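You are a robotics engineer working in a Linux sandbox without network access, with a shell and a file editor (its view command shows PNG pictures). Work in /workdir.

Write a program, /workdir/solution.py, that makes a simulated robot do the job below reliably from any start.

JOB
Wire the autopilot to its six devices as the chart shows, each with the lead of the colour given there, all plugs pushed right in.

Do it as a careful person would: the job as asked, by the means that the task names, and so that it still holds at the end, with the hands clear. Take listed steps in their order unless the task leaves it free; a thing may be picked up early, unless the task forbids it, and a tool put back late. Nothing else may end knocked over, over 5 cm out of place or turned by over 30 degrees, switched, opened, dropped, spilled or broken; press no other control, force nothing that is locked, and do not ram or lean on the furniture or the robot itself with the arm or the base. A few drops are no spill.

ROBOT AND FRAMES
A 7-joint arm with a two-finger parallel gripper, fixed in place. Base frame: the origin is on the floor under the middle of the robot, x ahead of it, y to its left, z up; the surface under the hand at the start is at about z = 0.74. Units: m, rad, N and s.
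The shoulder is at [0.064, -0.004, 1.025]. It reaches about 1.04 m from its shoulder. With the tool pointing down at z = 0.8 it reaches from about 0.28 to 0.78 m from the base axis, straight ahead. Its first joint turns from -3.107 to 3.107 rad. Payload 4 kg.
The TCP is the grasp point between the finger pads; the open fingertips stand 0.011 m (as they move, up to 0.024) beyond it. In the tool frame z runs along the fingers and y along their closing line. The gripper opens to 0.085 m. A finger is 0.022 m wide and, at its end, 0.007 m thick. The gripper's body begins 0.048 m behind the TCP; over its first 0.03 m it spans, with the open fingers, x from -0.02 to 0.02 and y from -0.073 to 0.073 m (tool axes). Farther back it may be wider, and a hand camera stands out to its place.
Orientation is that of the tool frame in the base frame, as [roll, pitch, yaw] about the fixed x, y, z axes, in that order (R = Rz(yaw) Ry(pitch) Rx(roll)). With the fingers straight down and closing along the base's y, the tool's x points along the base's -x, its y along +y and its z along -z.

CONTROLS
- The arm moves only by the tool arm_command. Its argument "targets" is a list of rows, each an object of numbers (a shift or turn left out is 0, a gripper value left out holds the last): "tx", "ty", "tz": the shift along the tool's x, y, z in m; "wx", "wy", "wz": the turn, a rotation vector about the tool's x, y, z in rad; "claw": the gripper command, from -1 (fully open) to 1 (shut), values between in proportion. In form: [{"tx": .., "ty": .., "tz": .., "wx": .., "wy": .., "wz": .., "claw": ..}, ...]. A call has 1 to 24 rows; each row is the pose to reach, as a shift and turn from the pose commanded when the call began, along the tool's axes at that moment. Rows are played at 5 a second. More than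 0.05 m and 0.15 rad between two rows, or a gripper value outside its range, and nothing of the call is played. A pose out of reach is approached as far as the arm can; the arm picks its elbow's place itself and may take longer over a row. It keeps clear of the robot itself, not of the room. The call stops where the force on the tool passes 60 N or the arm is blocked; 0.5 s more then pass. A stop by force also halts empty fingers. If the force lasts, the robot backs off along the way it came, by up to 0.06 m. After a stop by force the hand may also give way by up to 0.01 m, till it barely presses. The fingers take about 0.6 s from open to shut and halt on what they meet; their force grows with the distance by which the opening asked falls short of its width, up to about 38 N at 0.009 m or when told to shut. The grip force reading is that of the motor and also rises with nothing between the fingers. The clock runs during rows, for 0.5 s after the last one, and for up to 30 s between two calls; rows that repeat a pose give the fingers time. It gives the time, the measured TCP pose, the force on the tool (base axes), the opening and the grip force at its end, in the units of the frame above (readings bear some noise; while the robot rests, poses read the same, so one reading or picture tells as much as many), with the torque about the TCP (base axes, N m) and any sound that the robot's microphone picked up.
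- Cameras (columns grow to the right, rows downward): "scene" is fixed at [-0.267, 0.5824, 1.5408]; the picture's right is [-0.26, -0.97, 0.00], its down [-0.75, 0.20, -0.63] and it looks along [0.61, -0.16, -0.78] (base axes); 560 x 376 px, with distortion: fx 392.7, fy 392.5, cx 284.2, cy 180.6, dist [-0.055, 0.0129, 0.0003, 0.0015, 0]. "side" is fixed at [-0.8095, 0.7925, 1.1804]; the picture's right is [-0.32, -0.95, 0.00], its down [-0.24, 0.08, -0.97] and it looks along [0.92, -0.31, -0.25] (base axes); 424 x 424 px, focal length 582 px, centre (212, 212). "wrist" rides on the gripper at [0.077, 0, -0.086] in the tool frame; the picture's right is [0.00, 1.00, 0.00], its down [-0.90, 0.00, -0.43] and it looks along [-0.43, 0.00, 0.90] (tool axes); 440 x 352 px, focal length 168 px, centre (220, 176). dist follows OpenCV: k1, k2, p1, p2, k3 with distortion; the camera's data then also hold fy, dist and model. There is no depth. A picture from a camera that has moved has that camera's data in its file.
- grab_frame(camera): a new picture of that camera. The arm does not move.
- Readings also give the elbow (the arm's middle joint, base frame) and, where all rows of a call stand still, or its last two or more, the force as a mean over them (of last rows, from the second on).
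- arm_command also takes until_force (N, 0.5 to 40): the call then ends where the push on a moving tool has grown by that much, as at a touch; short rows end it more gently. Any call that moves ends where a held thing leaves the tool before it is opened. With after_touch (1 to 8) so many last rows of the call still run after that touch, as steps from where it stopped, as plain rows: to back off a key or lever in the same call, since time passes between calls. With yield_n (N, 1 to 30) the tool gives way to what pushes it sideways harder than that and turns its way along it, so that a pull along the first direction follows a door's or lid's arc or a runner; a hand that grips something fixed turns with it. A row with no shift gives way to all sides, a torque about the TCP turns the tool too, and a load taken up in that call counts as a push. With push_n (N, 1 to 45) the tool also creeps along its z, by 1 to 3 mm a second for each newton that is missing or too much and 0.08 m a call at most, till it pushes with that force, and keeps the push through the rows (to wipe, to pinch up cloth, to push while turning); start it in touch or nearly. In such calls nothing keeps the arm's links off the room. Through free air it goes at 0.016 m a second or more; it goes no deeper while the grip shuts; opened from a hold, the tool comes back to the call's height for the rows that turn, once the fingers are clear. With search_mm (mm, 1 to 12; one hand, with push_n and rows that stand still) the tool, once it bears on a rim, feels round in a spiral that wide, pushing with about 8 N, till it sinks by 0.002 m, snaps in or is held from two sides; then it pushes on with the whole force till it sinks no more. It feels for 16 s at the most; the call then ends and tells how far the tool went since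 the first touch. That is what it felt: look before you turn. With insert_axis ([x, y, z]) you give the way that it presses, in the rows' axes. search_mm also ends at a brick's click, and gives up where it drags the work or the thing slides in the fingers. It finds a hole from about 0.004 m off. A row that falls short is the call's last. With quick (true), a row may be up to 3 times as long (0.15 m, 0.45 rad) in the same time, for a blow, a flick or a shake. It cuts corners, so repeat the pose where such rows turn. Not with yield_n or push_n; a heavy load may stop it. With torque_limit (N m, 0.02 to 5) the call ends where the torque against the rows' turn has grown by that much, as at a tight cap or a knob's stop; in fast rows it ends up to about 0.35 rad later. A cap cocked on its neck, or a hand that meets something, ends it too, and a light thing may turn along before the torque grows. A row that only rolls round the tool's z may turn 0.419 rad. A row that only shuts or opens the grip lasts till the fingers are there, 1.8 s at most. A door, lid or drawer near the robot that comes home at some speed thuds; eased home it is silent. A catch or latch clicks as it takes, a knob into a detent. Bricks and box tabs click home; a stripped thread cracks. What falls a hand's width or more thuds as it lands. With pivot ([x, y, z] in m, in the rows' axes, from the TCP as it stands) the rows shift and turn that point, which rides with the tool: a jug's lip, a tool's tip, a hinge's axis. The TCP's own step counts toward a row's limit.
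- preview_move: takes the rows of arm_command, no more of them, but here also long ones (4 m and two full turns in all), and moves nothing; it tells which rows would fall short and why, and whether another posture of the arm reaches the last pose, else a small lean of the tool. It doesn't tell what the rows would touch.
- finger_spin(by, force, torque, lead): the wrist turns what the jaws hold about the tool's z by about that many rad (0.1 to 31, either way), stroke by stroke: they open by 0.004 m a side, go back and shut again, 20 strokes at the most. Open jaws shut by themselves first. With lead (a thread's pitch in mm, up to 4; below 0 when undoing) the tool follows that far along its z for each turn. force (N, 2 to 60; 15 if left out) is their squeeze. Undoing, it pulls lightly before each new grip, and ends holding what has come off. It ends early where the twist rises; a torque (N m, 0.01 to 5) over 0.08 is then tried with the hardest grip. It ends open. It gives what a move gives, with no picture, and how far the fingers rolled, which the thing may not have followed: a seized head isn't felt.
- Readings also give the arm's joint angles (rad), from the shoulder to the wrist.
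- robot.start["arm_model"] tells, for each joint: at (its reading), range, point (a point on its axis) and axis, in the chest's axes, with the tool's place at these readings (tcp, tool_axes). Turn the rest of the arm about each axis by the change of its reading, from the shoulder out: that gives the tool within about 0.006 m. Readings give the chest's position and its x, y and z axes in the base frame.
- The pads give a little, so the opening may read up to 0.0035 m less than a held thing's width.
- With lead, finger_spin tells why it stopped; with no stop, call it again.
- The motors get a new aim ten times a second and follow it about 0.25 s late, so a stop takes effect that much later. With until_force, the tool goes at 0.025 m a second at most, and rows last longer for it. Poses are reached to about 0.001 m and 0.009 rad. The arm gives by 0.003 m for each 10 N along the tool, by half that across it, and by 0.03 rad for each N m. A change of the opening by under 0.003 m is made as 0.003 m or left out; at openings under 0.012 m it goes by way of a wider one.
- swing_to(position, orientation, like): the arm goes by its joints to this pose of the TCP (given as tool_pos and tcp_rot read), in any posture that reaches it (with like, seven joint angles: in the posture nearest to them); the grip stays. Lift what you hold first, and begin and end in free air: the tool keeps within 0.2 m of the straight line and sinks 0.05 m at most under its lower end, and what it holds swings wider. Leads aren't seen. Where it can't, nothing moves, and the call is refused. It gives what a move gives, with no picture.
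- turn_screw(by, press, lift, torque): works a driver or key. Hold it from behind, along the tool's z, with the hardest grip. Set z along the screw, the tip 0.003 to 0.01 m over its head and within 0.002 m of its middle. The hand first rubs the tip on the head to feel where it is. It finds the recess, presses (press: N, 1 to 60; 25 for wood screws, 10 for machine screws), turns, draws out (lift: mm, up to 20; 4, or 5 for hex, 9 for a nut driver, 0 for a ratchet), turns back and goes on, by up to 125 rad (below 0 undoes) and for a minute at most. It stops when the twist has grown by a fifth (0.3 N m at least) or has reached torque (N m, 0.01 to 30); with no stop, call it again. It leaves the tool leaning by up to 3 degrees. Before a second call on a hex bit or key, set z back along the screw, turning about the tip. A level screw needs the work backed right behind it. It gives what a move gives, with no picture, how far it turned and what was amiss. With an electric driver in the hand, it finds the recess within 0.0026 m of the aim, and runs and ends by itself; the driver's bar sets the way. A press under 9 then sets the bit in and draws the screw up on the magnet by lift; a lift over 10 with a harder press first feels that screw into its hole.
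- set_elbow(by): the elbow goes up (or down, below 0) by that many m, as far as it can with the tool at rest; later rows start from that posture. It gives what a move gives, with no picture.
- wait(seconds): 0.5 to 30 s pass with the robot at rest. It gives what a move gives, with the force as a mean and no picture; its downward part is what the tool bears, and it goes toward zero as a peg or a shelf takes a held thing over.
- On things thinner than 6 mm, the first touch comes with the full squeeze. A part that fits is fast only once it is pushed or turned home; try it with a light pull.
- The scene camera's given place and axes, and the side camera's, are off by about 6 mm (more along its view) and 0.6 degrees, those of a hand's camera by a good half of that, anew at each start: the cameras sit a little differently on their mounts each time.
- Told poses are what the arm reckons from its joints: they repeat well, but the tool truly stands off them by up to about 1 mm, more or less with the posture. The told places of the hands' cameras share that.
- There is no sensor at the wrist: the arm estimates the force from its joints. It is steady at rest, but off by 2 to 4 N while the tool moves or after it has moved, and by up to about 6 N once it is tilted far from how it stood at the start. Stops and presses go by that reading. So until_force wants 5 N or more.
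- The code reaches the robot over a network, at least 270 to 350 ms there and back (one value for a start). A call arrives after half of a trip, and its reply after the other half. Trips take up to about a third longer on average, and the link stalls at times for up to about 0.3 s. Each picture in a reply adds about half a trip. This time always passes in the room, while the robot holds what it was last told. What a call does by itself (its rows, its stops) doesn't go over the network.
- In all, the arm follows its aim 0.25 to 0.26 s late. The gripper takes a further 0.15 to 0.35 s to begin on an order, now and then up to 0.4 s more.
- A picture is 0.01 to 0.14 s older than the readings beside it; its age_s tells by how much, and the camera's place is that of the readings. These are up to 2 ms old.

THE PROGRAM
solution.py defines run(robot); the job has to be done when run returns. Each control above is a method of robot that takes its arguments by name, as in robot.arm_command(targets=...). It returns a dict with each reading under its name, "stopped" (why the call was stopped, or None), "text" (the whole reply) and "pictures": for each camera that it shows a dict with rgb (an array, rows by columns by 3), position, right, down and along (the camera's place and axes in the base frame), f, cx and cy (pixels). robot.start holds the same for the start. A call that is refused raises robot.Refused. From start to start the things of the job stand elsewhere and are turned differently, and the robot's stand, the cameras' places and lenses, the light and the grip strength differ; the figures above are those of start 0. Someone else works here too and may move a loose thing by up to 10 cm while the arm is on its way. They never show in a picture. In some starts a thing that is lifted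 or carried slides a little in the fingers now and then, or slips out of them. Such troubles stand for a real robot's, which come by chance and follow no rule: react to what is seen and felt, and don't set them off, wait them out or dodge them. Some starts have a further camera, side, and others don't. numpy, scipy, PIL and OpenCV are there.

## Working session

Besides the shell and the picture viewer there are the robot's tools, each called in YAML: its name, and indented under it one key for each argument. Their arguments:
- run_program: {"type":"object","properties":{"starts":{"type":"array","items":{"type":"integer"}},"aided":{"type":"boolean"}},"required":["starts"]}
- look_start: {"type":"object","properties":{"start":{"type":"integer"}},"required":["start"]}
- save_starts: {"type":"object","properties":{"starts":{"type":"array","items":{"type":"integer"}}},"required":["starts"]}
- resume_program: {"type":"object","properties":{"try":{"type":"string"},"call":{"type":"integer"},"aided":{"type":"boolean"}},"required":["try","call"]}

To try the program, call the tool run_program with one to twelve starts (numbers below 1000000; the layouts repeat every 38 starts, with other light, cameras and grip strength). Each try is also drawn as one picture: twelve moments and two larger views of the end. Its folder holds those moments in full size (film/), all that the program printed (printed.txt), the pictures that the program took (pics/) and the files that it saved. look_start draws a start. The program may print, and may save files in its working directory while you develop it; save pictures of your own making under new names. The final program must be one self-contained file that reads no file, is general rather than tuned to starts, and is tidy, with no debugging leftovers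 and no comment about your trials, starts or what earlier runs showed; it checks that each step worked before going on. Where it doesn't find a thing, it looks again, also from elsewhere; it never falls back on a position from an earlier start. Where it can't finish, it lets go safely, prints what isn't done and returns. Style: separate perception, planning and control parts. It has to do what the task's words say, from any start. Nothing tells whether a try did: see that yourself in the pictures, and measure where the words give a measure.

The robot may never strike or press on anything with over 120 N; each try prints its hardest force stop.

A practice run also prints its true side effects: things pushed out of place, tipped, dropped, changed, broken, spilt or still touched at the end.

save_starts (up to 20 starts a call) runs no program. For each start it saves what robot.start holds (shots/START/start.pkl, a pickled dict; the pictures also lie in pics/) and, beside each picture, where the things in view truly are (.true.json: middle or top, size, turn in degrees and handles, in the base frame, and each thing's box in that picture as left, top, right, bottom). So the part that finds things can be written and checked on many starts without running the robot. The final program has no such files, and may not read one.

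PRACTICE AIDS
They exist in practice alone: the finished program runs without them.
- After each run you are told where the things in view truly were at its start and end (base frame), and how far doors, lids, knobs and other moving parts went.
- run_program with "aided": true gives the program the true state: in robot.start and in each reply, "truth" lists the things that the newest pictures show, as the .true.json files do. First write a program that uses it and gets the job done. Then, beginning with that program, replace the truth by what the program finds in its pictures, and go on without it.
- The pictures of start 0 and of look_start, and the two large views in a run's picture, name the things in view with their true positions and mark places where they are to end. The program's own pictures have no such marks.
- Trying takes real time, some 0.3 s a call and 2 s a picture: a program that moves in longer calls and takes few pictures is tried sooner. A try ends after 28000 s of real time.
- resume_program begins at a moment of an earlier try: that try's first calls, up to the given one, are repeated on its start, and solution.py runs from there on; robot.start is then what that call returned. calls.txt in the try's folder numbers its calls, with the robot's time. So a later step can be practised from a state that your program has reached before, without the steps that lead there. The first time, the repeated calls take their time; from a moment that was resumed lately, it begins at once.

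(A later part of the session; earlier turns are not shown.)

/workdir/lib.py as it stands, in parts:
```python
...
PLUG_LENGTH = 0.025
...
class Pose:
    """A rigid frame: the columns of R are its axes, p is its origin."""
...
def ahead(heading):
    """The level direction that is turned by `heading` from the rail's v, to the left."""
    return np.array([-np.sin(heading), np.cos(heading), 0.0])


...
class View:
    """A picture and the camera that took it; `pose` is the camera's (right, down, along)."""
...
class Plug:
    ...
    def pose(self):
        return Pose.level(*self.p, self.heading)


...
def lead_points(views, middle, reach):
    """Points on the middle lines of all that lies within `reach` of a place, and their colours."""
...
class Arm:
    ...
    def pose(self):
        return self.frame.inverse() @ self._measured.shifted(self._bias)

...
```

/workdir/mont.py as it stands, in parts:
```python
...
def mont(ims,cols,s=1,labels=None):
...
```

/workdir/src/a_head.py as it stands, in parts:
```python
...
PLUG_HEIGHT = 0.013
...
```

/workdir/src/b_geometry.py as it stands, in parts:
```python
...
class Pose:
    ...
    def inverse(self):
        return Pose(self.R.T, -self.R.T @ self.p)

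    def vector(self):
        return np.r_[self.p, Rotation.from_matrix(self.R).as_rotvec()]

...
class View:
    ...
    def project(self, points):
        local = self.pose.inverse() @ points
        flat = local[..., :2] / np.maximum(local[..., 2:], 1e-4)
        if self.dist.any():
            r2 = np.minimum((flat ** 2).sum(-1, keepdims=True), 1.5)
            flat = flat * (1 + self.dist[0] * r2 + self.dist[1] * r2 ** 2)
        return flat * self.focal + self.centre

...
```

```bash
cd /workdir && cat src/m_arm.py src/p_job.py src/dbg.py 2>/dev/null; cat dbg.py 2>/dev/null; cat data.py mont.py
```

```text
# ---------------------------------------------------------------- control: the arm

class Arm:
    """Moves the hand between poses given in `frame` and keeps track of the pose last commanded."""

    # Wrist flipped and elbow out to the side: the last joint can then turn the hand either way.
    WORK_POSTURE = np.array([0.81, 0.51, 1.4, 1.34, 2.55, -1.51, 0.5])

    def __init__(self, robot):
        self.robot = robot
        self.frame = Pose(np.eye(3), np.zeros(3))
        self.camera_offset = Pose(np.eye(3), np.zeros(3))
        self.heard = ""
        self._bias = np.zeros(3)
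        self._take(robot.start)
        self._aim = self._measured

    @property
    def pose(self):
        return self.frame.inverse() @ self._measured.shifted(self._bias)

    @property
    def aim(self):
        return self.frame.inverse() @ self._aim.shifted(self._bias)

    @property
    def shoulder(self):
        return self.frame.inverse() @ np.add(self.robot.start["chest position"],
                                             self.robot.start["arm_model"]["point"][1])

    @property
    def force(self):
        return self.frame.R.T @ self.reply["wrist_force"]

    @property
    def gap(self):
        return self.reply["finger_gap"]

    @property
    def joints(self):
        return np.array(self.reply["joint angles"])

    def _take(self, reply):
        self.reply = reply
        self._measured = Pose(Rotation.from_euler("xyz", reply["tcp_rot"]).as_matrix(), np.array(reply["tool_pos"]))
        self.heard += " ".join(line for line in reply["text"].splitlines() if line.startswith("heard"))

    def look(self):
        """A picture from the hand. Its camera's place also tells where the hand is among the things seen."""
        self.last = self.robot.grab_frame(camera="wrist")  # DBG
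        view = View(self.last["pictures"]["wrist"])
        self._bias = (view.pose @ CAMERA_MOUNT.inverse()).p - self._measured.p
        view.pose = self.frame.inverse() @ view.pose @ self.camera_offset
        view.hidden = hand_mask(view.moved_to(CAMERA_MOUNT @ self.camera_offset), self.gap)
        return view

    def _tool_at(self, joints):
        start = self.robot.start
        model = start["arm_model"]
        tool = Pose(np.array(model["tool_axes"]).T, np.array(model["tcp"]))
        for point, axis, turn in list(zip(model["point"], model["axis"], joints - model["at"]))[::-1]:
            R = Rotation.from_rotvec(np.array(axis) * turn).as_matrix()
            tool = Pose(R, point - R @ point) @ tool
        return Pose(np.array(start["chest axes"]).T, np.array(start["chest position"])) @ tool

    def _swing(self, joints):
        tool = self._tool_at(joints)
        try:
            self._take(self.robot.swing_to(position=tool.p.tolist(), like=joints.tolist(),
                                           orientation=Rotation.from_matrix(tool.R).as_euler("xyz").tolist()))
        except self.robot.Refused:
            return False
        self._aim = self._measured
        return True

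    def take_work_posture(self):
        """Swings to the work posture high over the table, in parts where the whole way is refused."""
        self.move(self.aim.shifted(UP * max(0.0, 0.36 - self.aim.p[2])))
        toward = -self.frame.R @ self.shoulder
        goal = self.WORK_POSTURE + np.eye(7)[0] * np.arctan2(toward[1], toward[0])
        for _ in range(6):
            if np.abs(goal - self.joints).max() < 0.25:
                return
            any(self._swing(self.joints + share * (goal - self.joints)) for share in (1, 0.7, 0.58, 0.35, 0.2))
        raise Unfinished("the arm cannot take its work posture")

    @property
    def in_work_posture(self):
        _, _, swivel, _, _, bend, _ = self.joints
        return 0.3 < swivel < 1.9 and bend < -0.3

    def move(self, *goals, gap=None, step=0.04, settle=1, free=True, **options):
        """Goes through the goals in straight lines. True if nothing stopped it and, in free air, it arrived."""
        path = [self.aim]
        for goal in goals:
            begin = path[-1]
            way = (begin.inverse() @ goal).vector()
            count = int(np.ceil(max(np.linalg.norm(way[:3]) / step, np.linalg.norm(way[3:]) / 0.13, 1e-6)))
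            path += [begin @ Pose.from_vector(way * k / count) for k in range(1, count + 1)]
        path = path[1:] + path[-1:] * settle
        while path:
            part, path = (path, []) if len(path) <= 24 else (path[:20], path[20:])
            shifts = [self.aim.inverse() @ pose for pose in part]
            rows = [dict(zip(("tx", "ty", "tz", "wx", "wy", "wz"), shift.vector().tolist())) for shift in shifts]
            if gap is not None:
                rows[0]["claw"] = float(np.clip(1 - 2 * gap / 0.085, -1, 1))
            self._take(self.robot.arm_command(targets=rows, **options))
            self._aim = self._aim @ shifts[-1]
            error = (self._aim.inverse() @ self._measured).vector()
            short = np.linalg.norm(error[:3]) > 4 * MM or np.linalg.norm(error[3:]) > 0.03
            if self.reply["stopped"] or (free and short):
                self._aim = self._measured
                return False
        if free:
            self._aim = self._aim @ Pose.from_vector(0.3 * error)
        return True

    def set_gap(self, gap):
        self.move(self.aim, gap=gap, settle=2, free=False)

    def feel_for_hole(self, direction, force, width):
        """Presses along the direction and feels round in a spiral until what is held slips in."""
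        self._take(self.robot.arm_command(targets=[{}] * 10, push_n=force, search_mm=width / MM,
                                          insert_axis=(self.aim.R.T @ direction).tolist()))
        self._aim = self._measured


# ---------------------------------------------------------------- control: the job

class Wirer:
    """Finds the rail, reads the chart and puts one plug after another into its socket."""

    def __init__(self, robot):
        self.robot = robot
        self.arm = Arm(robot)
        self.wiring = {}
        self.seated = {}
        self.failures = Counter()

    # -- getting about

    def travel(self, goal, gap=None):
        """Takes the empty hand to a pose, over the top of the boxes where they are in the way."""
        arm = self.arm
        begin, shell = arm.aim, hand_shell(max(arm.gap, gap or 0))
        way = (begin.inverse() @ goal).vector()
        direct = all(rail_clearance(begin @ Pose.from_vector(way * k) @ shell, self.seated) > 0.008
                     for k in np.linspace(0.05, 0.95, 19))
        over = [] if direct else [pose.shifted(UP * max(0, 0.16 - pose.p[2])) for pose in (begin, goal)]
        return arm.move(*over, goal, gap=gap)

    def look_from(self, position, heading=0.0, tilt=0.1):
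        tilt = max(tilt, tilt_to_reach(position, heading, self.arm.shoulder))
        pose = hand_pose(position, heading, tilt)
        while rail_clearance(pose @ hand_shell(FULL_GAP), self.seated) < 0.018:
            pose = pose.shifted(UP * 0.01)
        self.travel(pose, FULL_GAP)
        return self.arm.look()

    # -- finding out

    def locate_rail(self):
        arm = self.arm
        rail = find_rail_roughly([View(picture) for picture in self.robot.start["pictures"].values()])
        if rail is None:
            raise Unfinished("the rail with the autopilot is nowhere to be seen")
        arm.frame = rail
        arm.take_work_posture()
        table_views = [self.look_from([u, -0.2, 0.2]) for u in (-0.03, 0.03)]
        arm.frame = arm.frame @ find_label_row(self.look_from([0, -0.08, 0.21], 0, 0.35))
        views = [arm.look()] + [self.look_from(*place) for place in (
            ([0.02, -0.04, 0.15], 0.55, 0.3), ([-0.02, -0.04, 0.15], -0.55, 0.3), ([0, -0.045, 0.085], 0, 0.2))]
        rail, arm.camera_offset, misfit = calibrate(views, table_views)
        arm.frame = arm.frame @ rail
        log('rail', arm.frame.vector() * 1e3, 'cam', arm.camera_offset.vector() * 1e3, misfit)  # DBG
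        dump('cal', (arm.frame, arm.camera_offset))  # DBG

    def read_chart(self):
        for device, port, colour in zip(DEVICES, [0, 2, 3, 1, 5, 4], "blue yellow white green orange red".split()):
            self.wiring[colour] = sorted([device, PORTS[port]], key=lambda socket: socket.u)

    def open_sockets(self, colour):
        return [socket for socket in self.wiring[colour] if socket not in self.seated]

    def survey(self):
        """Looks over the whole table: checks the plugs put in so far and finds the loose ones."""
        if not self.arm.in_work_posture:
            log('posture', self.arm.joints)  # DBG
            self.arm.take_work_posture()
        order = 1 if self.arm.aim.p[0] < 0 else -1
        views = [self.look_from([u, v, 0.19]) for u, v in ((-0.22, -0.095), (0, -0.12), (0.22, -0.095))[::order]]
        log('seated', {s.name: round(seated_share(views, s, c), 2) for s, c in self.seated.items() if seated_share(views, s, c) < 0.9})  # DBG
        loose = {}
        for colour, sockets in self.wiring.items():
            missing = len(self.open_sockets(colour))
            if missing:
                plugs = find_plugs(views, colour, sockets[0].plug_width, TABLE_AREA)
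                log('  ', colour, [(p.p[:2] * 1e3, round(p.heading, 2), round(p.score, 2)) for p in plugs], quiet=True)  # DBG
                plugs = [plug for plug in plugs if plug.score > 0.4][:missing]
                if plugs:
                    loose[colour] = plugs
        dump('survey', views)  # DBG
        return loose

    def inspect(self, plug):
        """Looks at a plug from three sides: its exact place, its cord, and the points of all else near it."""
        u, v, _ = plug.p - 0.015 * ahead(plug.heading)
        order = 1 if self.arm.aim.p[0] < u else -1
        views = [self.look_from([u + du, v + dv, 0.1]) for du, dv in ((-0.1, 0.04), (0, -0.035), (0.1, 0.04))[::order]]
        near = find_plugs(views, plug.colour, plug.width, (u - 0.05, v - 0.05, u + 0.05, min(v + 0.05, TABLE_AREA[3])))
        near = [other for other in near if np.linalg.norm(other.p - plug.p) < 0.015 and other.score > 0.4]
        dump('inspect', (views, plug))  # DBG
        if not near:
            return None
        plug = fit_plug(views, plug.colour, plug.width, np.r_[near[0].p[:2], near[0].heading, near[0].p[2]], True)
        log('inspect', plug)  # DBG
        if plug.p[2] < PLUG_HEIGHT / 2 + 2.5 * MM:
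            plug.p[2] = PLUG_HEIGHT / 2
        points, colours = lead_points(views, [u, v], 0.085)
        cord = trace_cord(points[colours == plug.colour], plug)
        return plug, cord, without_own(points, colours, plug, cord), points[colours != plug.colour]

    # -- handling

    def reach_down(self, grasp, plug):
        """Brings the open fingers down round a plug or its cord, if it is still there."""
        arm = self.arm
        above = grasp.pose.shifted(-0.055 * grasp.pose.R[:, 2])
        if not self.travel(above.shifted(UP * 0.03), grasp.gap) or not arm.move(above):
            log('cannot reach', arm.joints)  # DBG
            return False
        view = arm.look()
        again = fit_plug([view], plug.colour, plug.width, np.r_[plug.p[:2], plug.heading, plug.p[2]])
        shift = plug.pose.inverse() @ again.p
        log('  again', shift * 1e3, round(again.heading - plug.heading, 2), round(again.score, 2), 'q', arm.joints)  # DBG
        if again.score > 0 and (np.linalg.norm(shift) > 4 * MM or again.score < 0.3):
            return False
        if arm.move(grasp.pose, until_force=9):
            return True
        log('  touched', (arm.pose.p - grasp.pose.p) * 1e3, arm.reply['stopped'])  # DBG
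        if arm.pose.p[2] - grasp.pose.p[2] < 1.5 * MM:
            return True
        arm.move(above)
        return False

    def let_go(self, gap):
        self.arm.set_gap(gap)
        self.arm.move(self.arm.aim.shifted(-0.06 * self.arm.aim.R[:, 2]))

    def pull_clear(self, plug, cord, points, others):
        """Takes the cord behind a plug that cannot be gripped and draws the plug to a free place."""
        arm = self.arm
        grasp = plan_cord_grasp(cord, points, self.seated)
        place, heading = plan_free_spot(plug, others, self.seated)
        log('pull clear', len(cord), plug.pose.inverse() @ grasp.pose.p * 1e3, grasp.heading, grasp.tilt, grasp.gap, grasp.cost, grasp.clear, 'to', place * 1e3, heading)  # DBG
        if rail_clearance(grasp.pose @ hand_shell(grasp.gap), self.seated) < 0 or not self.reach_down(grasp, plug):
            return
        arm.set_gap(0.0)
        log('  cord gap', arm.gap)  # DBG
        goal = Pose.level(*place, heading) @ plug.pose.inverse() @ grasp.pose
        lift = UP * 3 * MM
        arm.move(grasp.pose.shifted(lift), grasp.pose.shifted(lift - 0.025 * ahead(plug.heading)), goal.shifted(lift),
                 until_force=12)
        log('  ', arm.reply['stopped'])  # DBG
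        self.let_go(0.016)

    def pick(self, plug, grasp, points):
        """Grips a plug and lifts it; gives its frame in the tool frame, or None if it is not in hand."""
        arm = self.arm
        if not self.reach_down(grasp, plug):
            return None
        arm.set_gap(0.0)
        log('  gap', arm.gap, 'at', (arm.pose.p - grasp.pose.p) * 1e3, arm.force)  # DBG
        if abs(arm.gap - plug.width + 0.3 * MM) > 1.5 * MM:
            self.let_go(max(grasp.gap, arm.gap + 4 * MM))
            return None
        held = Pose(grasp.pose.R.T @ plug.pose.R, (arm.pose.inverse() @ plug.p) * [1, 0, 1])
        dump('gripped', (arm.look(), held, arm.pose, plug, arm.last.get('truth')))  # DBG
        if lies_under(plug, points):
            log('  under')  # DBG
            arm.move(arm.aim.shifted(UP * 2 * MM - 0.03 * ahead(plug.heading)), until_force=12)
        return held

    def carry(self, held, socket):
        """Brings the held plug before its socket. True if it came there freely."""
        arm = self.arm
        before = Pose.level(socket.u, -PLUG_LENGTH / 2 - PIN_LENGTH - 0.008, SOCKET_Z, 0) @ held.inverse()
        height = before.p[2] + 0.035
        up = arm.aim.shifted(-arm.aim.R[:, 2] * (height - arm.aim.p[2]))
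        clear = up.shifted([0, min(0, -0.09 - up.p[1]) * ramp(abs(up.R[1, 1]), 0.05, 0.3), 0])
        over = before.shifted(UP * 0.035)
        ok = arm.move(up, step=0.015, settle=0) and arm.move(clear, over.shifted([0, -0.035, 0]), over, step=0.025, settle=0) \
            and arm.move(before, step=0.015)
        log('  carried', ok, arm.reply['stopped'], arm.force, arm.gap, arm.joints)  # DBG
        return ok

    def insert(self, held, socket):
        """Pushes the held plug home. True if it snapped in."""
        arm = self.arm
        pin = held @ [0, PLUG_LENGTH / 2 + PIN_LENGTH, 0]
        dump('before', (arm.look(), held, arm.pose, socket, arm.last.get('truth')))  # DBG

        def tip():
            return (arm.pose @ pin - [socket.u, 0, SOCKET_Z]) * 1e3

        arm.heard = ""
        rest = arm.force
        log('  before', tip())  # DBG
        arm.move(Pose.level(socket.u, -PLUG_LENGTH / 2 - PIN_LENGTH + 0.006, SOCKET_Z, 0) @ held.inverse(), free=False, step=0.004)
        log('  in', tip(), arm.force - rest, arm.heard)  # DBG
        dump('in', (arm.look(), held, arm.pose, socket, arm.last.get('truth')))  # DBG
        if tip()[1] < 3:
            arm.feel_for_hole(ahead(0), 14, 5 * MM)
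            log('  search', tip(), arm.force - rest, arm.heard, [l for l in arm.reply['text'].splitlines() if 'search' in l or 'touch' in l])  # DBG
        for _ in range(8):
            if "snap" in arm.heard or rest[1] - arm.force[1] > 38:
                break
            arm.move(arm.aim.shifted([0, 4 * MM, 0]), free=False)
            log('  push', tip(), arm.force - rest, arm.heard)  # DBG
        return "snap" in arm.heard

    def put_back(self, held, plug):
        """Lays the held plug down where it was taken from."""
        arm = self.arm
        arm.move(arm.pose.shifted([0, -0.025, 0]))
        down = plug.pose.shifted(UP * 2 * MM) @ held.inverse()
        arm.move(arm.aim.shifted([0, -0.03, 0.035]), down.shifted(UP * 0.065), down.shifted(UP * 0.02), step=0.025)
        arm.move(down, until_force=7)
        self.let_go(plug.width + 0.01)

    def connect(self, plug, socket):
        """One attempt at taking a plug to its socket."""
        arm = self.arm
        seen = self.inspect(plug)
        if seen is None:
            return
        plug, cord, points, others = seen
        tilt = tilt_to_reach([socket.u, -0.02, 0.055], 0, arm.shoulder)
        grasp = plan_plug_grasp(plug, tilt, points, self.seated)
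        log('grasp', plug.pose.inverse() @ (grasp.pose @ [0, 0, NARROW_TIP_Z]) * 1e3, round(grasp.tilt, 2), round(grasp.gap, 3), round(grasp.cost, 1), grasp.clear)  # DBG
        if not grasp.clear:
            self.pull_clear(plug, cord, points, others)
            return
        held = self.pick(plug, grasp, points)
        if held is None:
            return
        if self.carry(held, socket) and self.insert(held, socket):
            home = Pose.level(socket.u, -PLUG_LENGTH / 2, SOCKET_Z, 0) @ held.inverse()
            arm.move(Pose(home.R, np.array([home.p[0], arm.pose.p[1] + 1 * MM, home.p[2]])), free=False)
            log('  relaxed', arm.force, (arm.pose.p - home.p) * 1e3)  # DBG
            self.let_go(plug.width + 7 * MM)
            if "pop" not in arm.heard:
                self.seated[socket] = plug.colour
        else:
            self.put_back(held, plug)

    def work(self):
        self.locate_rail()
        self.read_chart()
        for _ in range(30):
            loose = self.survey()
            if not loose:
                break
            begun = [colour for colour in loose if len(self.open_sockets(colour)) == 1 and self.failures[colour] < 4]
            colour = begun[0] if begun else next_lead(self.wiring, loose, self.failures)
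            pairs = pair_up(loose[colour], self.open_sockets(colour))
            plug, socket = pairs[0]
            log(f'== {self.arm.reply["t"]:.0f}s', colour, socket.name, plug.p[:2] * 1e3, round(plug.heading, 2))  # DBG
            self.connect(plug, socket)
            if socket not in self.seated:
                self.failures[colour] += 1
            if self.failures.total() > 10:  # DBG
                break  # DBG


def run(robot):
    wirer = Wirer(robot)
    wirer.work()
    print('seated', len(wirer.seated), dict(wirer.failures))  # DBG


import pickle  # DBG
np.set_printoptions(precision=2, suppress=True, linewidth=200, legacy='1.25')  # DBG
_N = [0]  # DBG
def log(*a, quiet=False):  # DBG
    with open('log.txt', 'a') as f: print(*a, file=f)  # DBG
def _plain(x):  # DBG
    if isinstance(x, View): return ('View', np.uint8(x.rgb * 255 + .5), x.pose.R, x.pose.p, x.focal, x.centre, np.packbits(x.hidden))  # DBG
    if isinstance(x, (Pose, Plug, Socket)): return (type(x).__name__, dict(x.__dict__))  # DBG
    if isinstance(x, (list, tuple)): return [_plain(y) for y in x]  # DBG
    return x  # DBG
def dump(name, x):  # DBG
    _N[0] += 1; pickle.dump(_plain(x), open(f'd{_N[0]:03d}_{name}.pkl', 'wb')); log(f'      [d{_N[0]:03d}_{name}]')  # DBG
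from lib import *
import pickle
np.set_printoptions(precision=2,suppress=True,linewidth=170)
CAL=pickle.load(open('cal.pkl','rb'))
def get(path):
    D=pickle.load(open(path+'/log.pkl','rb')); a,b,c,d=CAL[path]; rail,off=Pose(a,b),Pose(c,d); V=[]
    for L in D['log']:
        v=View(L['pictures']['wrist']); V.append(v.moved_to(rail.inverse()@v.pose@off))
    s=int(path.split('start')[1]); T={}
    import json,glob
    for f in glob.glob(f'shots/{s}/pics/*.true.json'):
        J=json.load(open(f)); J=J if isinstance(J,list) else J.get('things',J)
        for t in J:
            if 'plug' in t['name']:
                p=rail.inverse()@np.array(t['centre']); T[tuple(t['centre'])]=(t['name'].split()[0],p,wrapped(np.radians(t['yaw'])-rail.vector()[5]))
    return V,list(T.values())
import sys,cv2,numpy as np
def mont(ims,cols,s=1,labels=None):
    h=max(i.shape[0] for i in ims); w=max(i.shape[1] for i in ims)
    rows=(len(ims)+cols-1)//cols
    H,W=int(h*s),int(w*s)
    out=np.zeros((rows*H,cols*W,3),np.uint8)
    for k,i in enumerate(ims):
        if i.ndim==2: i=cv2.cvtColor(i,cv2.COLOR_GRAY2BGR)
        j=cv2.resize(i,(int(i.shape[1]*s),int(i.shape[0]*s)),interpolation=cv2.INTER_CUBIC) if s!=1 else i.copy()
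        if labels: cv2.putText(j,str(labels[k]),(4,16),0,0.55,(0,255,255),2)
        out[k//cols*H:k//cols*H+j.shape[0],k%cols*W:k%cols*W+j.shape[1]]=j
    return out
if __name__=='__main__':
    cols=int(sys.argv[1]); s=float(sys.argv[2]); fs=sys.argv[4:]
    cv2.imwrite(sys.argv[3],mont([cv2.imread(f) for f in fs],cols,s,[f.replace('shots/','').replace('pics/','')[-22:] for f in fs]))
```

```bash
cd /workdir && grep -v '^   [a-z]* \[' runs/011_start5/log.txt | cut -c1-220; ls runs/011_start5 | head -100
```

```text
rail [  569.5     -8.88   739.82    -0.      -0.   -1581.34] cam [-0.86 -0.19  4.58  0.29 -4.01  0.47] 0.1736480845056576
      [d001_cal]
seated {}
      [d002_survey]
== 40s orange AIRSPEED [-51.01 -30.56] -0.02
      [d003_inspect]
inspect Plug(colour='orange', p=array([-0.05, -0.03,  0.01]), heading=0.0011722135773131193, width=0.013, score=0.7962577566504478)
grasp [  0.   -10.    -1.33] 0.34 0.024 4.6 True
  again [0.88 3.26 0.  ] -0.04 0.66 q [ 0.62  0.58  0.69  2.19  1.93 -0.35  1.04]
  gap 0.0127 at [-0.03  0.03 -0.4 ] [ 1.13 -2.39 -1.2 ]
      [d004_gripped]
  carried True None [ 2.02 -1.58 -1.3 ] 0.0127 [-0.18  0.71  0.56  1.96  1.93 -0.58  1.62]
      [d005_before]
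  before [-0.04 -8.18  0.52]
  in [0.11 3.98 0.04] [ 0.76 -5.69  2.1 ] 
      [d006_in]
  push [ 0.02  5.97 -0.3 ] [-0.8  -9.41  3.1 ] 
  push [ 0.31  6.98 -0.46] [ -1.25 -14.21   5.2 ] 
  push [ 0.2  10.54 -0.44] [ -2.05 -14.62   5.7 ] heard: snap
  relaxed [ 2.35 -4.38  0.2 ] [ 0.07  1.7  -0.26]
seated {}
      [d007_survey]
== 86s orange port F [-67.39 -38.03] 0.98
      [d008_inspect]
inspect Plug(colour='orange', p=array([-0.07, -0.04,  0.01]), heading=0.9576909376615985, width=0.013, score=0.8418705857569171)
grasp [ -1.2  -10.    -1.33] 0.34 0.019 5.1 True
cannot reach [ 0.08  0.49  0.34  2.1   2.25 -0.62  1.91]
seated {}
      [d009_survey]
== 107s orange port F [-69.09 -36.98] 0.96
      [d010_inspect]
inspect Plug(colour='orange', p=array([-0.07, -0.04,  0.01]), heading=0.94236129998602, width=0.013, score=0.7967189164651978)
grasp [ -1.2  -10.    -1.33] 0.34 0.019 4.3 True
  again [0.77 1.76 0.  ] 0.06 0.72 q [ 0.14  0.59  0.39  2.03  2.17 -0.64  1.93]
  gap 0.0127 at [0.08 0.2  0.11] [-0.69 -0.91 -0.7 ]
      [d011_gripped]
  carried True None [ 1.62 -1.88 -0.2 ] 0.0127 [ 0.09  0.63  0.5   2.12  1.83 -0.39  1.49]
      [d012_before]
  before [ 0.39 -6.84  0.52]
  in [-0.33  4.68 -0.4 ] [-0.76 -3.61  1.1 ] 
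      [d013_in]
  push [ 0.27  5.58 -0.28] [-0.32 -8.    2.1 ] 
  push [ 0.27 10.18 -0.58] [ 0.28 -7.6   2.8 ] heard: snap
  relaxed [ 2.45 -4.27  0.6 ] [ 0.38  1.25 -0.57]
seated {}
      [d014_survey]
== 152s blue port A [-135.92 -107.34] -0.42
      [d015_inspect]
inspect Plug(colour='blue', p=array([-0.14, -0.11,  0.01]), heading=-0.40812094589049464, width=0.017, score=0.7691188992291528)
grasp [-0.  -4.5 -3.9] 0.1 0.028 11.5 False
pull clear 15 [ -0.3  -43.22  18.62] -0.40812094589049464 0.03 0.018000000000000002 1.24 True to [-145.27 -130.3     6.5 ] -0.40812094589049464
  again [0. 0. 0.] 0.0 0.0 q [ 1.05  0.69  0.97  2.05  2.35 -0.79 -0.02]
  cord gap 0.0024
   None
seated {}
      [d016_survey]
== 184s green port B [259.93 -90.02] 0.32
      [d017_inspect]
inspect Plug(colour='green', p=array([ 0.26, -0.09,  0.01]), heading=0.3275433242901653, width=0.017, score=0.8087531635838168)
grasp [ 0.  -4.5 -3.9] 0.1 0.028 9.9 False
pull clear 15 [  0.   -33.23  18.62] 0.3275433242901653 0.03 0.018000000000000002 0.74 True to [ 267.8  -113.04    6.5 ] 0.3275433242901653
  again [0. 0. 0.] 0.0 0.0 q [-0.18  0.75  0.73  1.76  2.48 -0.88  1.53]
  cord gap 0.0024
   None
seated {}
      [d018_survey]
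== 216s blue port A [-145.84 -129.01] -0.41
      [d019_inspect]
inspect Plug(colour='blue', p=array([-0.15, -0.13,  0.01]), heading=-0.38118298858586286, width=0.017, score=0.780090037853487)
grasp [ 0.  -4.5 -3.9] 0.1 0.028 0.0 True
  again [-0.21  0.8   0.  ] -0.0 0.75 q [ 1.21  0.82  1.23  2.09  2.15 -0.89  0.19]
  gap 0.0172 at [0.12 0.16 0.57] [ 1.62 -1.68 -0.7 ]
      [d020_gripped]
  carried True None [ 1.52 -1.58  0.4 ] 0.0172 [ 0.79  0.88  1.02  1.85  2.14 -0.89  0.68]
      [d021_before]
  before [ 0.06 -8.24  0.1 ]
  in [ 0.04  1.23 -0.31] [-0.61 -8.31  1.1 ] 
      [d022_in]
  search [ 0.18  2.58 -0.14] [-0.9  -0.21 -1.5 ]  ['the tool went since the first touch: [0.0026, 0.0001, 0.0019]']
  push [ 0.26  2.57 -0.08] [-1.12 -7.71  1.3 ] 
  push [ 0.25  2.59 -0.19] [ -0.54 -15.41   3.8 ] 
  push [ 0.32  5.59 -0.49] [ -0.01 -18.1    6.1 ] 
  push [ 0.32  5.58 -0.73] [  0.46 -24.8    7.5 ] 
  push [ 0.27  6.67 -1.76] [  0.11 -29.8    7.2 ] heard: snap
  relaxed [ 0.86 -5.49 -1.2 ] [ 0.11 -1.46 -1.  ]
seated {}
      [d023_survey]
== 271s blue GPS [-174.93  -77.43] 0.61
      [d024_inspect]
inspect Plug(colour='blue', p=array([-0.17, -0.08,  0.01]), heading=0.5977645289008064, width=0.017, score=0.7441828853490773)
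grasp [ 0.  -4.5 -3.9] 0.1 0.028 0.0 True
  again [ 0.8  -0.82  0.  ] 0.02 0.77 q [ 0.91  0.71  0.86  1.92  2.31 -0.8   1.  ]
  gap 0.0168 at [ 0.33 -0.27  0.1 ] [ 1.81 -1.28  0.2 ]
      [d025_gripped]
  carried True None [ 0.31 -0.5   0.4 ] 0.0168 [ 1.09  0.98  0.99  1.59  2.22 -0.99  0.15]
      [d026_before]
  before [ 0.2  -7.48  0.25]
  in [-0.44  0.63  0.8 ] [  2.54 -12.87   4.9 ] 
      [d027_in]
  search [0.48 1.44 0.15] [-0.59 -1.11  0.1 ]  ['the tool went since the first touch: [0.0028, -0.0014, 0.0016]']
  push [0.51 1.43 0.11] [ 0.3 -9.2  3. ] 
  push [0.45 1.45 0.09] [  1.76 -15.28   4.8 ] 
  push [-0.05  1.86 -0.32] [  2.93 -21.77   7.9 ] 
  push [ 0.16  6.11 -1.37] [  3.83 -22.06   7.2 ] heard: snap
  relaxed [ 3.08 -7.37  2.5 ] [ 0.59 -2.57 -0.88]
seated {}
      [d028_survey]
== 329s yellow RECEIVER [ 28.47 -83.85] -0.19
      [d029_inspect]
inspect Plug(colour='yellow', p=array([ 0.03, -0.08,  0.01]), heading=-0.19242539425544347, width=0.017, score=0.7832191473534029)
grasp [ 0.  -4.5 -0.4] 0.1 0.028 11.4 False
pull clear 15 [ -0.6  -68.21  18.62] -0.19242539425544347 0.03 0.018000000000000002 2.49 True to [  24.21 -109.32    6.5 ] -0.19242539425544347
  again [0. 0. 0.] 0.0 0.0 q [ 0.65  0.66  1.04  2.17  2.27 -0.77  0.76]
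  cord gap 0.0024
   None
seated {}
      [d030_survey]
== 362s yellow RECEIVER [  21.22 -106.57] -0.26
      [d031_inspect]
inspect Plug(colour='yellow', p=array([ 0.02, -0.11,  0.01]), heading=-0.23272535202776323, width=0.017, score=0.7845638057277087)
grasp [ 0.  -4.5 -0.4] 0.1 0.022 15.2 False
pull clear 15 [  1.24 -63.19  18.62] -0.17272535202776318 0.03 0.018000000000000002 2.24 True to [ -13.12 -124.13    6.5 ] -0.11636267601388162
  again [0. 0. 0.] 0.0 0.0 q [ 0.69  0.63  1.04  2.23  2.27 -0.73  0.78]
  cord gap 0.0024
   None
seated {}
      [d032_survey]
== 394s white port D [-296.51 -100.4 ] -0.36
      [d033_inspect]
inspect Plug(colour='white', p=array([-0.29, -0.1 ,  0.01]), heading=-0.4491831530320689, width=0.013, score=0.6665792097087188)
grasp [ 0.  -7.  -3.9] 0.1 0.024 11.8 False
pull clear 15 [ -0.98 -83.16  18.62] -0.14918315303206908 0.03 0.024599999999999997 4.14 True to [-288.88 -133.84    6.5 ] -0.4491831530320689
  again [0. 0. 0.] 0.0 0.0 q [ 1.42  0.86  1.06  1.81  2.27 -1.   -0.16]
  cord gap 0.0015
   None
seated {}
      [d034_survey]
== 428s red port E [137.95 -93.03] -0.4
      [d035_inspect]
inspect Plug(colour='red', p=array([ 0.14, -0.09,  0.01]), heading=-0.41191284911005166, width=0.013, score=0.7912659456012069)
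grasp [-0.  -4.5 -0.4] 0.1 0.024 1.2 True
  again [-0.14  0.35  0.  ] 0.0 0.76 q [ 0.35  0.74  1.03  2.01  2.22 -0.82  0.78]
  gap 0.0127 at [ 0.06  0.25 -0.29] [ 0.23 -2.4  -1.4 ]
      [d036_gripped]
  carried True None [ 0.51 -0.49  0.2 ] 0.0127 [ 0.42  0.81  0.87  1.86  2.23 -0.81  0.92]
      [d037_before]
  before [ 0.4  -7.35  0.03]
  in [-0.17  2.58  0.13] [ 1.08 -7.59  0.7 ] 
      [d038_in]
  search [ 0.25  6.25 -0.07] [ 1.02 -1.69 -0.4 ]  ['the tool went since the first touch: [0.005, -0.0004, 0.001]']
  push [ 0.3   6.23 -0.02] [ 0.78 -7.69  2.  ] 
  push [ 0.23  7.45 -0.4 ] [  0.34 -13.7    3.8 ] heard: snap
  relaxed [ 1.17 -6.89  0.2 ] [ 0.02 -0.89  0.25]
seated {}
      [d039_survey]
== 480s red POWER [192.07 -97.85] -0.65
      [d040_inspect]
inspect Plug(colour='red', p=array([ 0.19, -0.1 ,  0.01]), heading=-0.7119685063738683, width=0.013, score=0.716998495101448)
grasp [ 0.  -4.5 -3.9] 0.1 0.024 13.9 False
pull clear 15 [  0.   -26.23  18.62] -0.7119685063738683 0.03 0.018000000000000002 14.005860475209808 False to [ 210.47 -145.64    6.5 ] -0.35598425318693416
  again [0.94 0.19 0.  ] 0.0 0.63 q [ 0.24  0.81  1.07  1.93  2.24 -0.95  0.56]
  cord gap 0.0024
   stopped in row 2: the force on the tool changed by as much as was asked; the commanded pose now lies on the row's line, as far along as the tool got
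seated {}
      [d041_survey]
== 514s red POWER [189.89 -97.52] -0.75
      [d042_inspect]
inspect Plug(colour='red', p=array([ 0.19, -0.1 ,  0.01]), heading=-0.7126184902641906, width=0.013, score=0.7055610665044295)
grasp [-0.  -4.5 -3.9] 0.1 0.024 14.4 False
pull clear 9 [  0.   -26.23  18.62] -0.7126184902641906 0.03 0.018000000000000002 13.838741276492241 False to [ 208.79 -145.77    6.5 ] -0.7126184902641906
  again [0.68 0.45 0.  ] -0.16 0.66 q [ 0.24  0.79  1.05  1.94  2.26 -0.92  0.53]
  cord gap 0.0024
   stopped in row 2: the force on the tool changed by as much as was asked; the commanded pose now lies on the row's line, as far along as the tool got
seated {}
      [d043_survey]
== 547s red POWER [189.86 -97.51] -0.87
      [d044_inspect]
inspect Plug(colour='red', p=array([ 0.19, -0.1 ,  0.01]), heading=-0.7964694612802905, width=0.013, score=0.6836348406730158)
grasp [ 0.  -4.5 -3.9] 0.1 0.024 14.3 False
pull clear 9 [  0.   -26.23  18.62] -0.7964694612802905 0.03 0.018000000000000002 13.779342122621639 False to [141.36 -82.67   6.5 ] 0.0
  again [0. 0. 0.] 0.0 0.0 q [ 0.23  0.78  1.02  1.94  2.28 -0.91  0.43]
  cord gap 0.002
   stopped in row 2: the force on the tool changed by as much as was asked; the commanded pose now lies on the row's line, as far along as the tool got
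seated {}
      [d045_survey]
== 581s red POWER [188.3  -97.58] -0.86
      [d046_inspect]
inspect Plug(colour='red', p=array([ 0.19, -0.1 ,  0.01]), heading=-0.891063078307774, width=0.013, score=0.6892736003363645)
grasp [ 0.  -4.5 -3.9] 0.1 0.024 11.6 False
pull clear 5 [ -0.   -26.23  18.62] -0.891063078307774 0.03 0.018000000000000002 13.852083040067996 False to [140.71 -77.08   6.5 ] 0.0
  again [ 0.19 -0.55  0.  ] 0.03 0.35 q [ 0.25  0.79  1.03  1.93  2.28 -0.91  0.32]
  cord gap 0.0024
   stopped in row 2: the force on the tool changed by as much as was asked; the commanded pose now lies on the row's line, as far along as the tool got
seated {}
      [d047_survey]
== 616s yellow RECEIVER [  -7.55 -118.13] -0.12
      [d048_inspect]
inspect Plug(colour='yellow', p=array([-0.01, -0.12,  0.01]), heading=-0.12324065344454072, width=0.017, score=0.7930483407971839)
grasp [  0.  -10.    0.9] 0.22 0.028 4.1 True
  again [0.06 1.96 0.  ] 0.01 0.68 q [ 0.55  0.46  0.67  2.32  2.28 -0.34  0.71]
  gap 0.0168 at [-0.14  0.76  0.06] [ 0.61 -0.59 -1.2 ]
      [d049_gripped]
  carried True None [ 1.61 -0.58 -2.  ] 0.0168 [ 0.96  0.78  0.76  1.85  2.34 -0.6   0.23]
      [d050_before]
  before [-0.31 -8.17  0.51]
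  in [0.14 0.19 0.75] [  0.63 -11.89   4.9 ] 
      [d051_in]
  search [0.59 4.19 8.7 ] [-3.31 -8.74  1.7 ]  ['the tool went since the first touch: [0.0046, -0.0008, 0.0087]']
  push [0.59 4.14 8.34] [ -2.53 -16.03   4.6 ] 
  push [0.55 4.11 8.13] [ -1.98 -21.22   5.9 ] 
  push [0.54 5.22 7.98] [ -1.02 -26.31   7.5 ] 
  push [ 0.25 10.42  6.88] [ -1.65 -23.42   5.4 ] 
  push [ 0.11 14.72  6.58] [ -0.97 -22.21   5.2 ] 
  push [ 0.1  17.97  6.61] [ -0.54 -25.01   5.7 ] 
  push [ 0.13 18.09  6.5 ] [  0.42 -29.9    8.3 ] 
  push [ 0.13 18.05  6.29] [  2.32 -30.48   9.3 ] 
calls.txt
d001_cal.pkl
d002_survey.pkl
d003_inspect.pkl
d004_gripped.pkl
d005_before.pkl
d006_in.pkl
d007_survey.pkl
d008_inspect.pkl
d009_survey.pkl
d010_inspect.pkl
d011_gripped.pkl
d012_before.pkl
d013_in.pkl
d014_survey.pkl
d015_inspect.pkl
d016_survey.pkl
d017_inspect.pkl
d018_survey.pkl
d019_inspect.pkl
d020_gripped.pkl
d021_before.pkl
d022_in.pkl
d023_survey.pkl
d024_inspect.pkl
d025_gripped.pkl
d026_before.pkl
d027_in.pkl
d028_survey.pkl
d029_inspect.pkl
d030_survey.pkl
d031_inspect.pkl
d032_survey.pkl
d033_inspect.pkl
d034_survey.pkl
d035_inspect.pkl
d036_gripped.pkl
d037_before.pkl
d038_in.pkl
d039_survey.pkl
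d040_inspect.pkl
d041_survey.pkl
d042_inspect.pkl
d043_survey.pkl
d044_inspect.pkl
d045_survey.pkl
d046_inspect.pkl
d047_survey.pkl
d048_inspect.pkl
d049_gripped.pkl
d050_before.pkl
d051_in.pkl
film
film.png
log.txt
pics
printed.txt
solution.py
```

```bash
cd /workdir && cat > ld.py <<'EOF'
import lib, pickle, glob, sys
from lib import *
from mont import mont
np.set_printoptions(precision=2,suppress=True,linewidth=190,legacy='1.25')
def un(x):
    if isinstance(x,tuple) and x and x[0]=='View':
        v=View.__new__(View); v.rgb=x[1].astype(np.float32)/255; v.pose=Pose(x[2],x[3]); v.focal=x[4]; v.centre=x[5]; v.dist=np.zeros(5)
        v.hidden=np.unpackbits(x[6])[:x[1].shape[0]*x[1].shape[1]].reshape(x[1].shape[:2]).astype(bool); return v
    if isinstance(x,tuple) and len(x)==2 and isinstance(x[0],str) and isinstance(x[1],dict):
        return getattr(lib,x[0])(**x[1])
    if isinstance(x,(list,tuple)): return [un(y) for y in x]
    return x
def load(run,n):
    f=glob.glob(f'runs/{run}/d{n:03d}_*.pkl')[0] if isinstance(n,int) else n
    return un(pickle.load(open(f,'rb')))
def bgr(v): return np.ascontiguousarray(np.uint8(v.rgb[...,::-1]*255+.5))
BGR=dict(red=(0,0,255),orange=(0,140,255),yellow=(0,230,230),green=(0,170,0),blue=(255,60,0),white=(255,255,255))
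def topview(points,colours,mid,reach=0.085,S=2800,plug=None,extra=None):
    n=int(2*reach*S); im=np.full((n,n,3),70,np.uint8)
    px=lambda p:(int((p[0]-mid[0]+reach)*S),int((mid[1]+reach-p[1])*S))
    for p,c in sorted(zip(points,colours),key=lambda t:t[0][2]):
        cv2.circle(im,px(p),2,BGR[c],-1)
        if p[2]>0.012: cv2.circle(im,px(p),1,(255,0,255),-1)
    if plug is not None:
        cs=plug.pose@np.array([[a*plug.width/2,b*PLUG_LENGTH/2,0] for a,b in((1,1),(1,-1),(-1,-1),(-1,1))])
        cv2.polylines(im,[np.int32([px(c) for c in cs])],True,(0,0,0),1)
    if extra is not None:
        for p in extra: cv2.circle(im,px(p),1,(0,0,0),-1)
    return im
EOF
cat > t20.py <<'EOF'
from ld import *
ims=[]
for n in (15,17,29,31,33,40):
    views,plug=load('011_start5',n)
    u,v,_=plug.p-0.015*ahead(plug.heading)
    pts,col=lead_points(views,[u,v],0.085)
    ims+= [bgr(views[1])[:270], topview(pts,col,[u,v],plug=plug,S=2000)]
cv2.imwrite('v/a.png',mont(ims,4,1))
EOF
python3 t20.py
```

```text
(no output)
```

View /workdir/v/a.png

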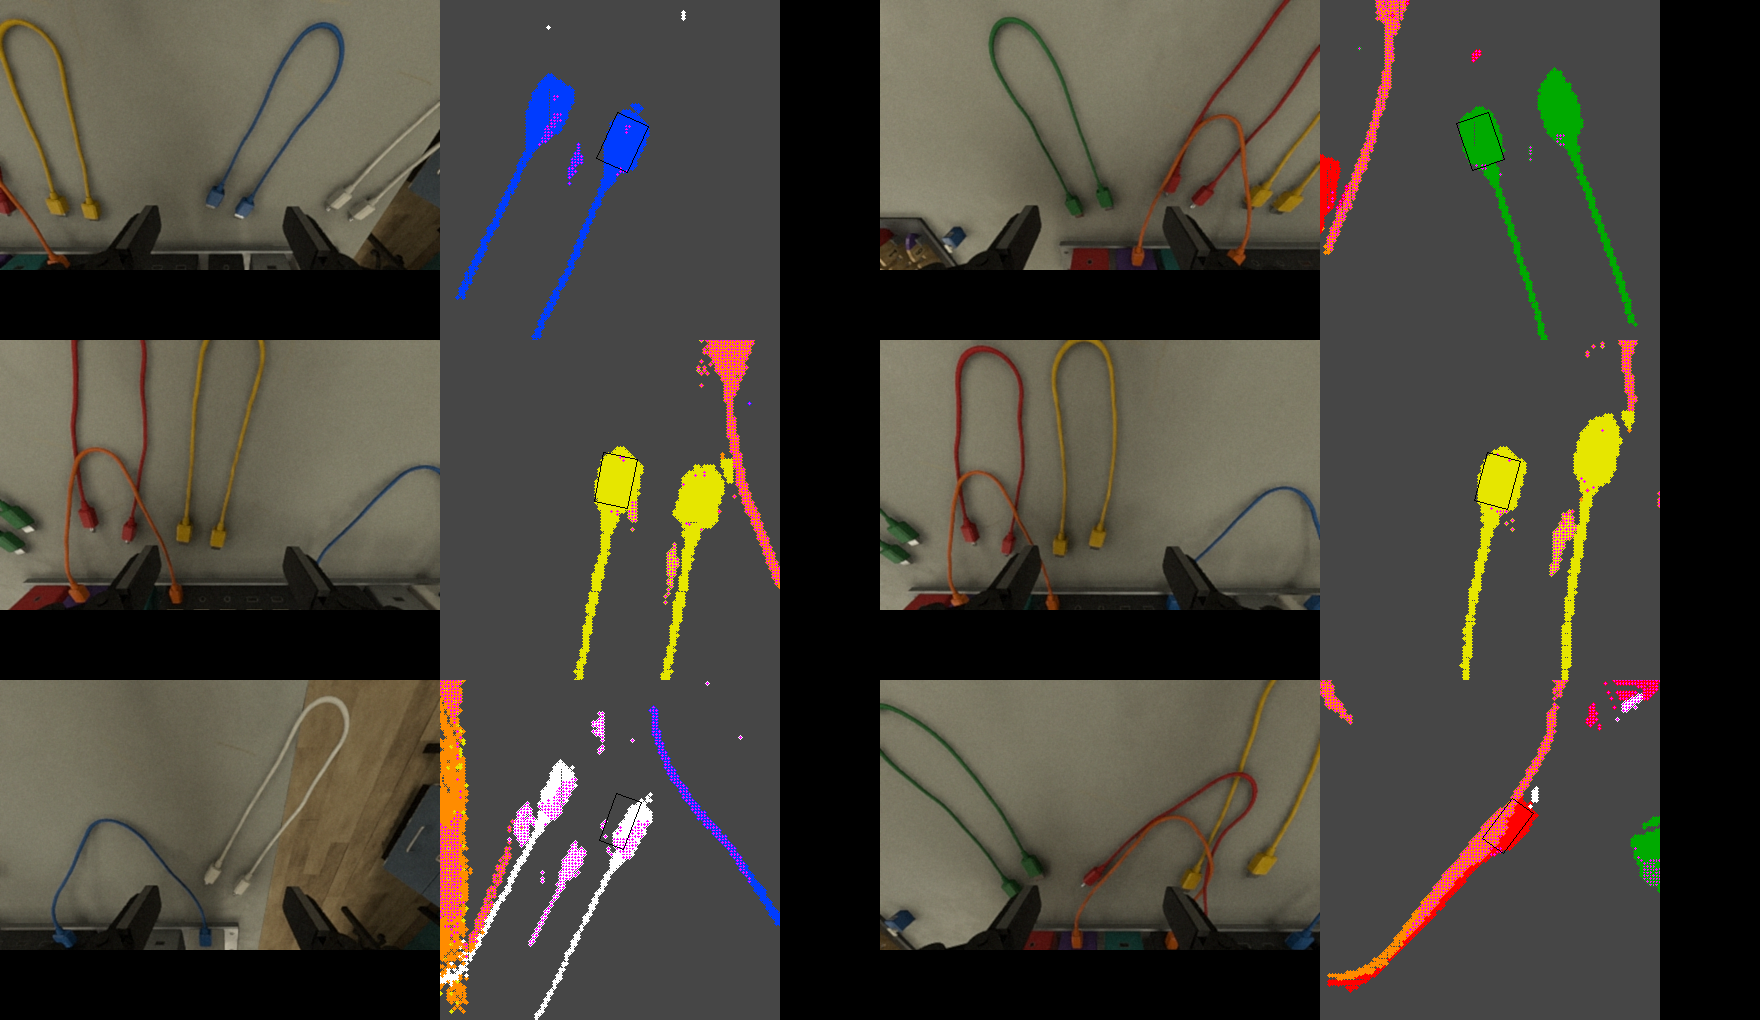

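```bash
cd /workdir && cat > t21.py <<'EOF'
from ld import *
run=sys.argv[1]; ns=[int(a) for a in sys.argv[2:]]
rail,off=load(run,1)
ims=[]
for n in ns:
    view,held,pose,x,truth=load(run,n)
    im=cv2.resize(bgr(view)[130:300,130:310],None,fx=3,fy=3,interpolation=cv2.INTER_CUBIC)
    P=pose@held
    w=x.width if hasattr(x,'width') else x.plug_width
    cs=P@np.array([[a*w/2,b*PLUG_LENGTH/2,PLUG_HEIGHT/2] for a,b in((1,1),(1,-1),(-1,-1),(-1,1))])
    cv2.polylines(im,[np.int32(((view.project(cs)-[130,130])+.5)*3-.5+.5)],True,(255,0,255),1)
    best=None
    for t in truth or []:
        if 'plug' in t['name']:
            p=rail.inverse()@np.array(t['centre']); d=P.inverse()@p
            if best is None or np.linalg.norm(d)<np.linalg.norm(best[0]): best=(d,t)
    if best: print(n,best[0]*1e3,best[1]['name'],round(best[1]['yaw']-np.degrees(rail.vector()[5]+P.vector()[5]),1),best[1].get('tilt'))
    ims.append(im)
cv2.imwrite('v/a.png',mont(ims,3,1,ns))
EOF
python3 t21.py 011_start5 20 21 22 49 50 51
```

```text
20 [1.09 6.64 0.88] blue plug -0.7 90
21 [1.33 6.36 0.1 ] blue plug -0.3 90
22 [1.23 5.86 0.18] blue plug -0.3 89
49 [1.25 5.22 1.04] yellow plug -0.2 90
50 [0.63 4.9  0.67] yellow plug 0.4 90
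51 [1.07 5.7  0.51] yellow plug -0.4 88
```

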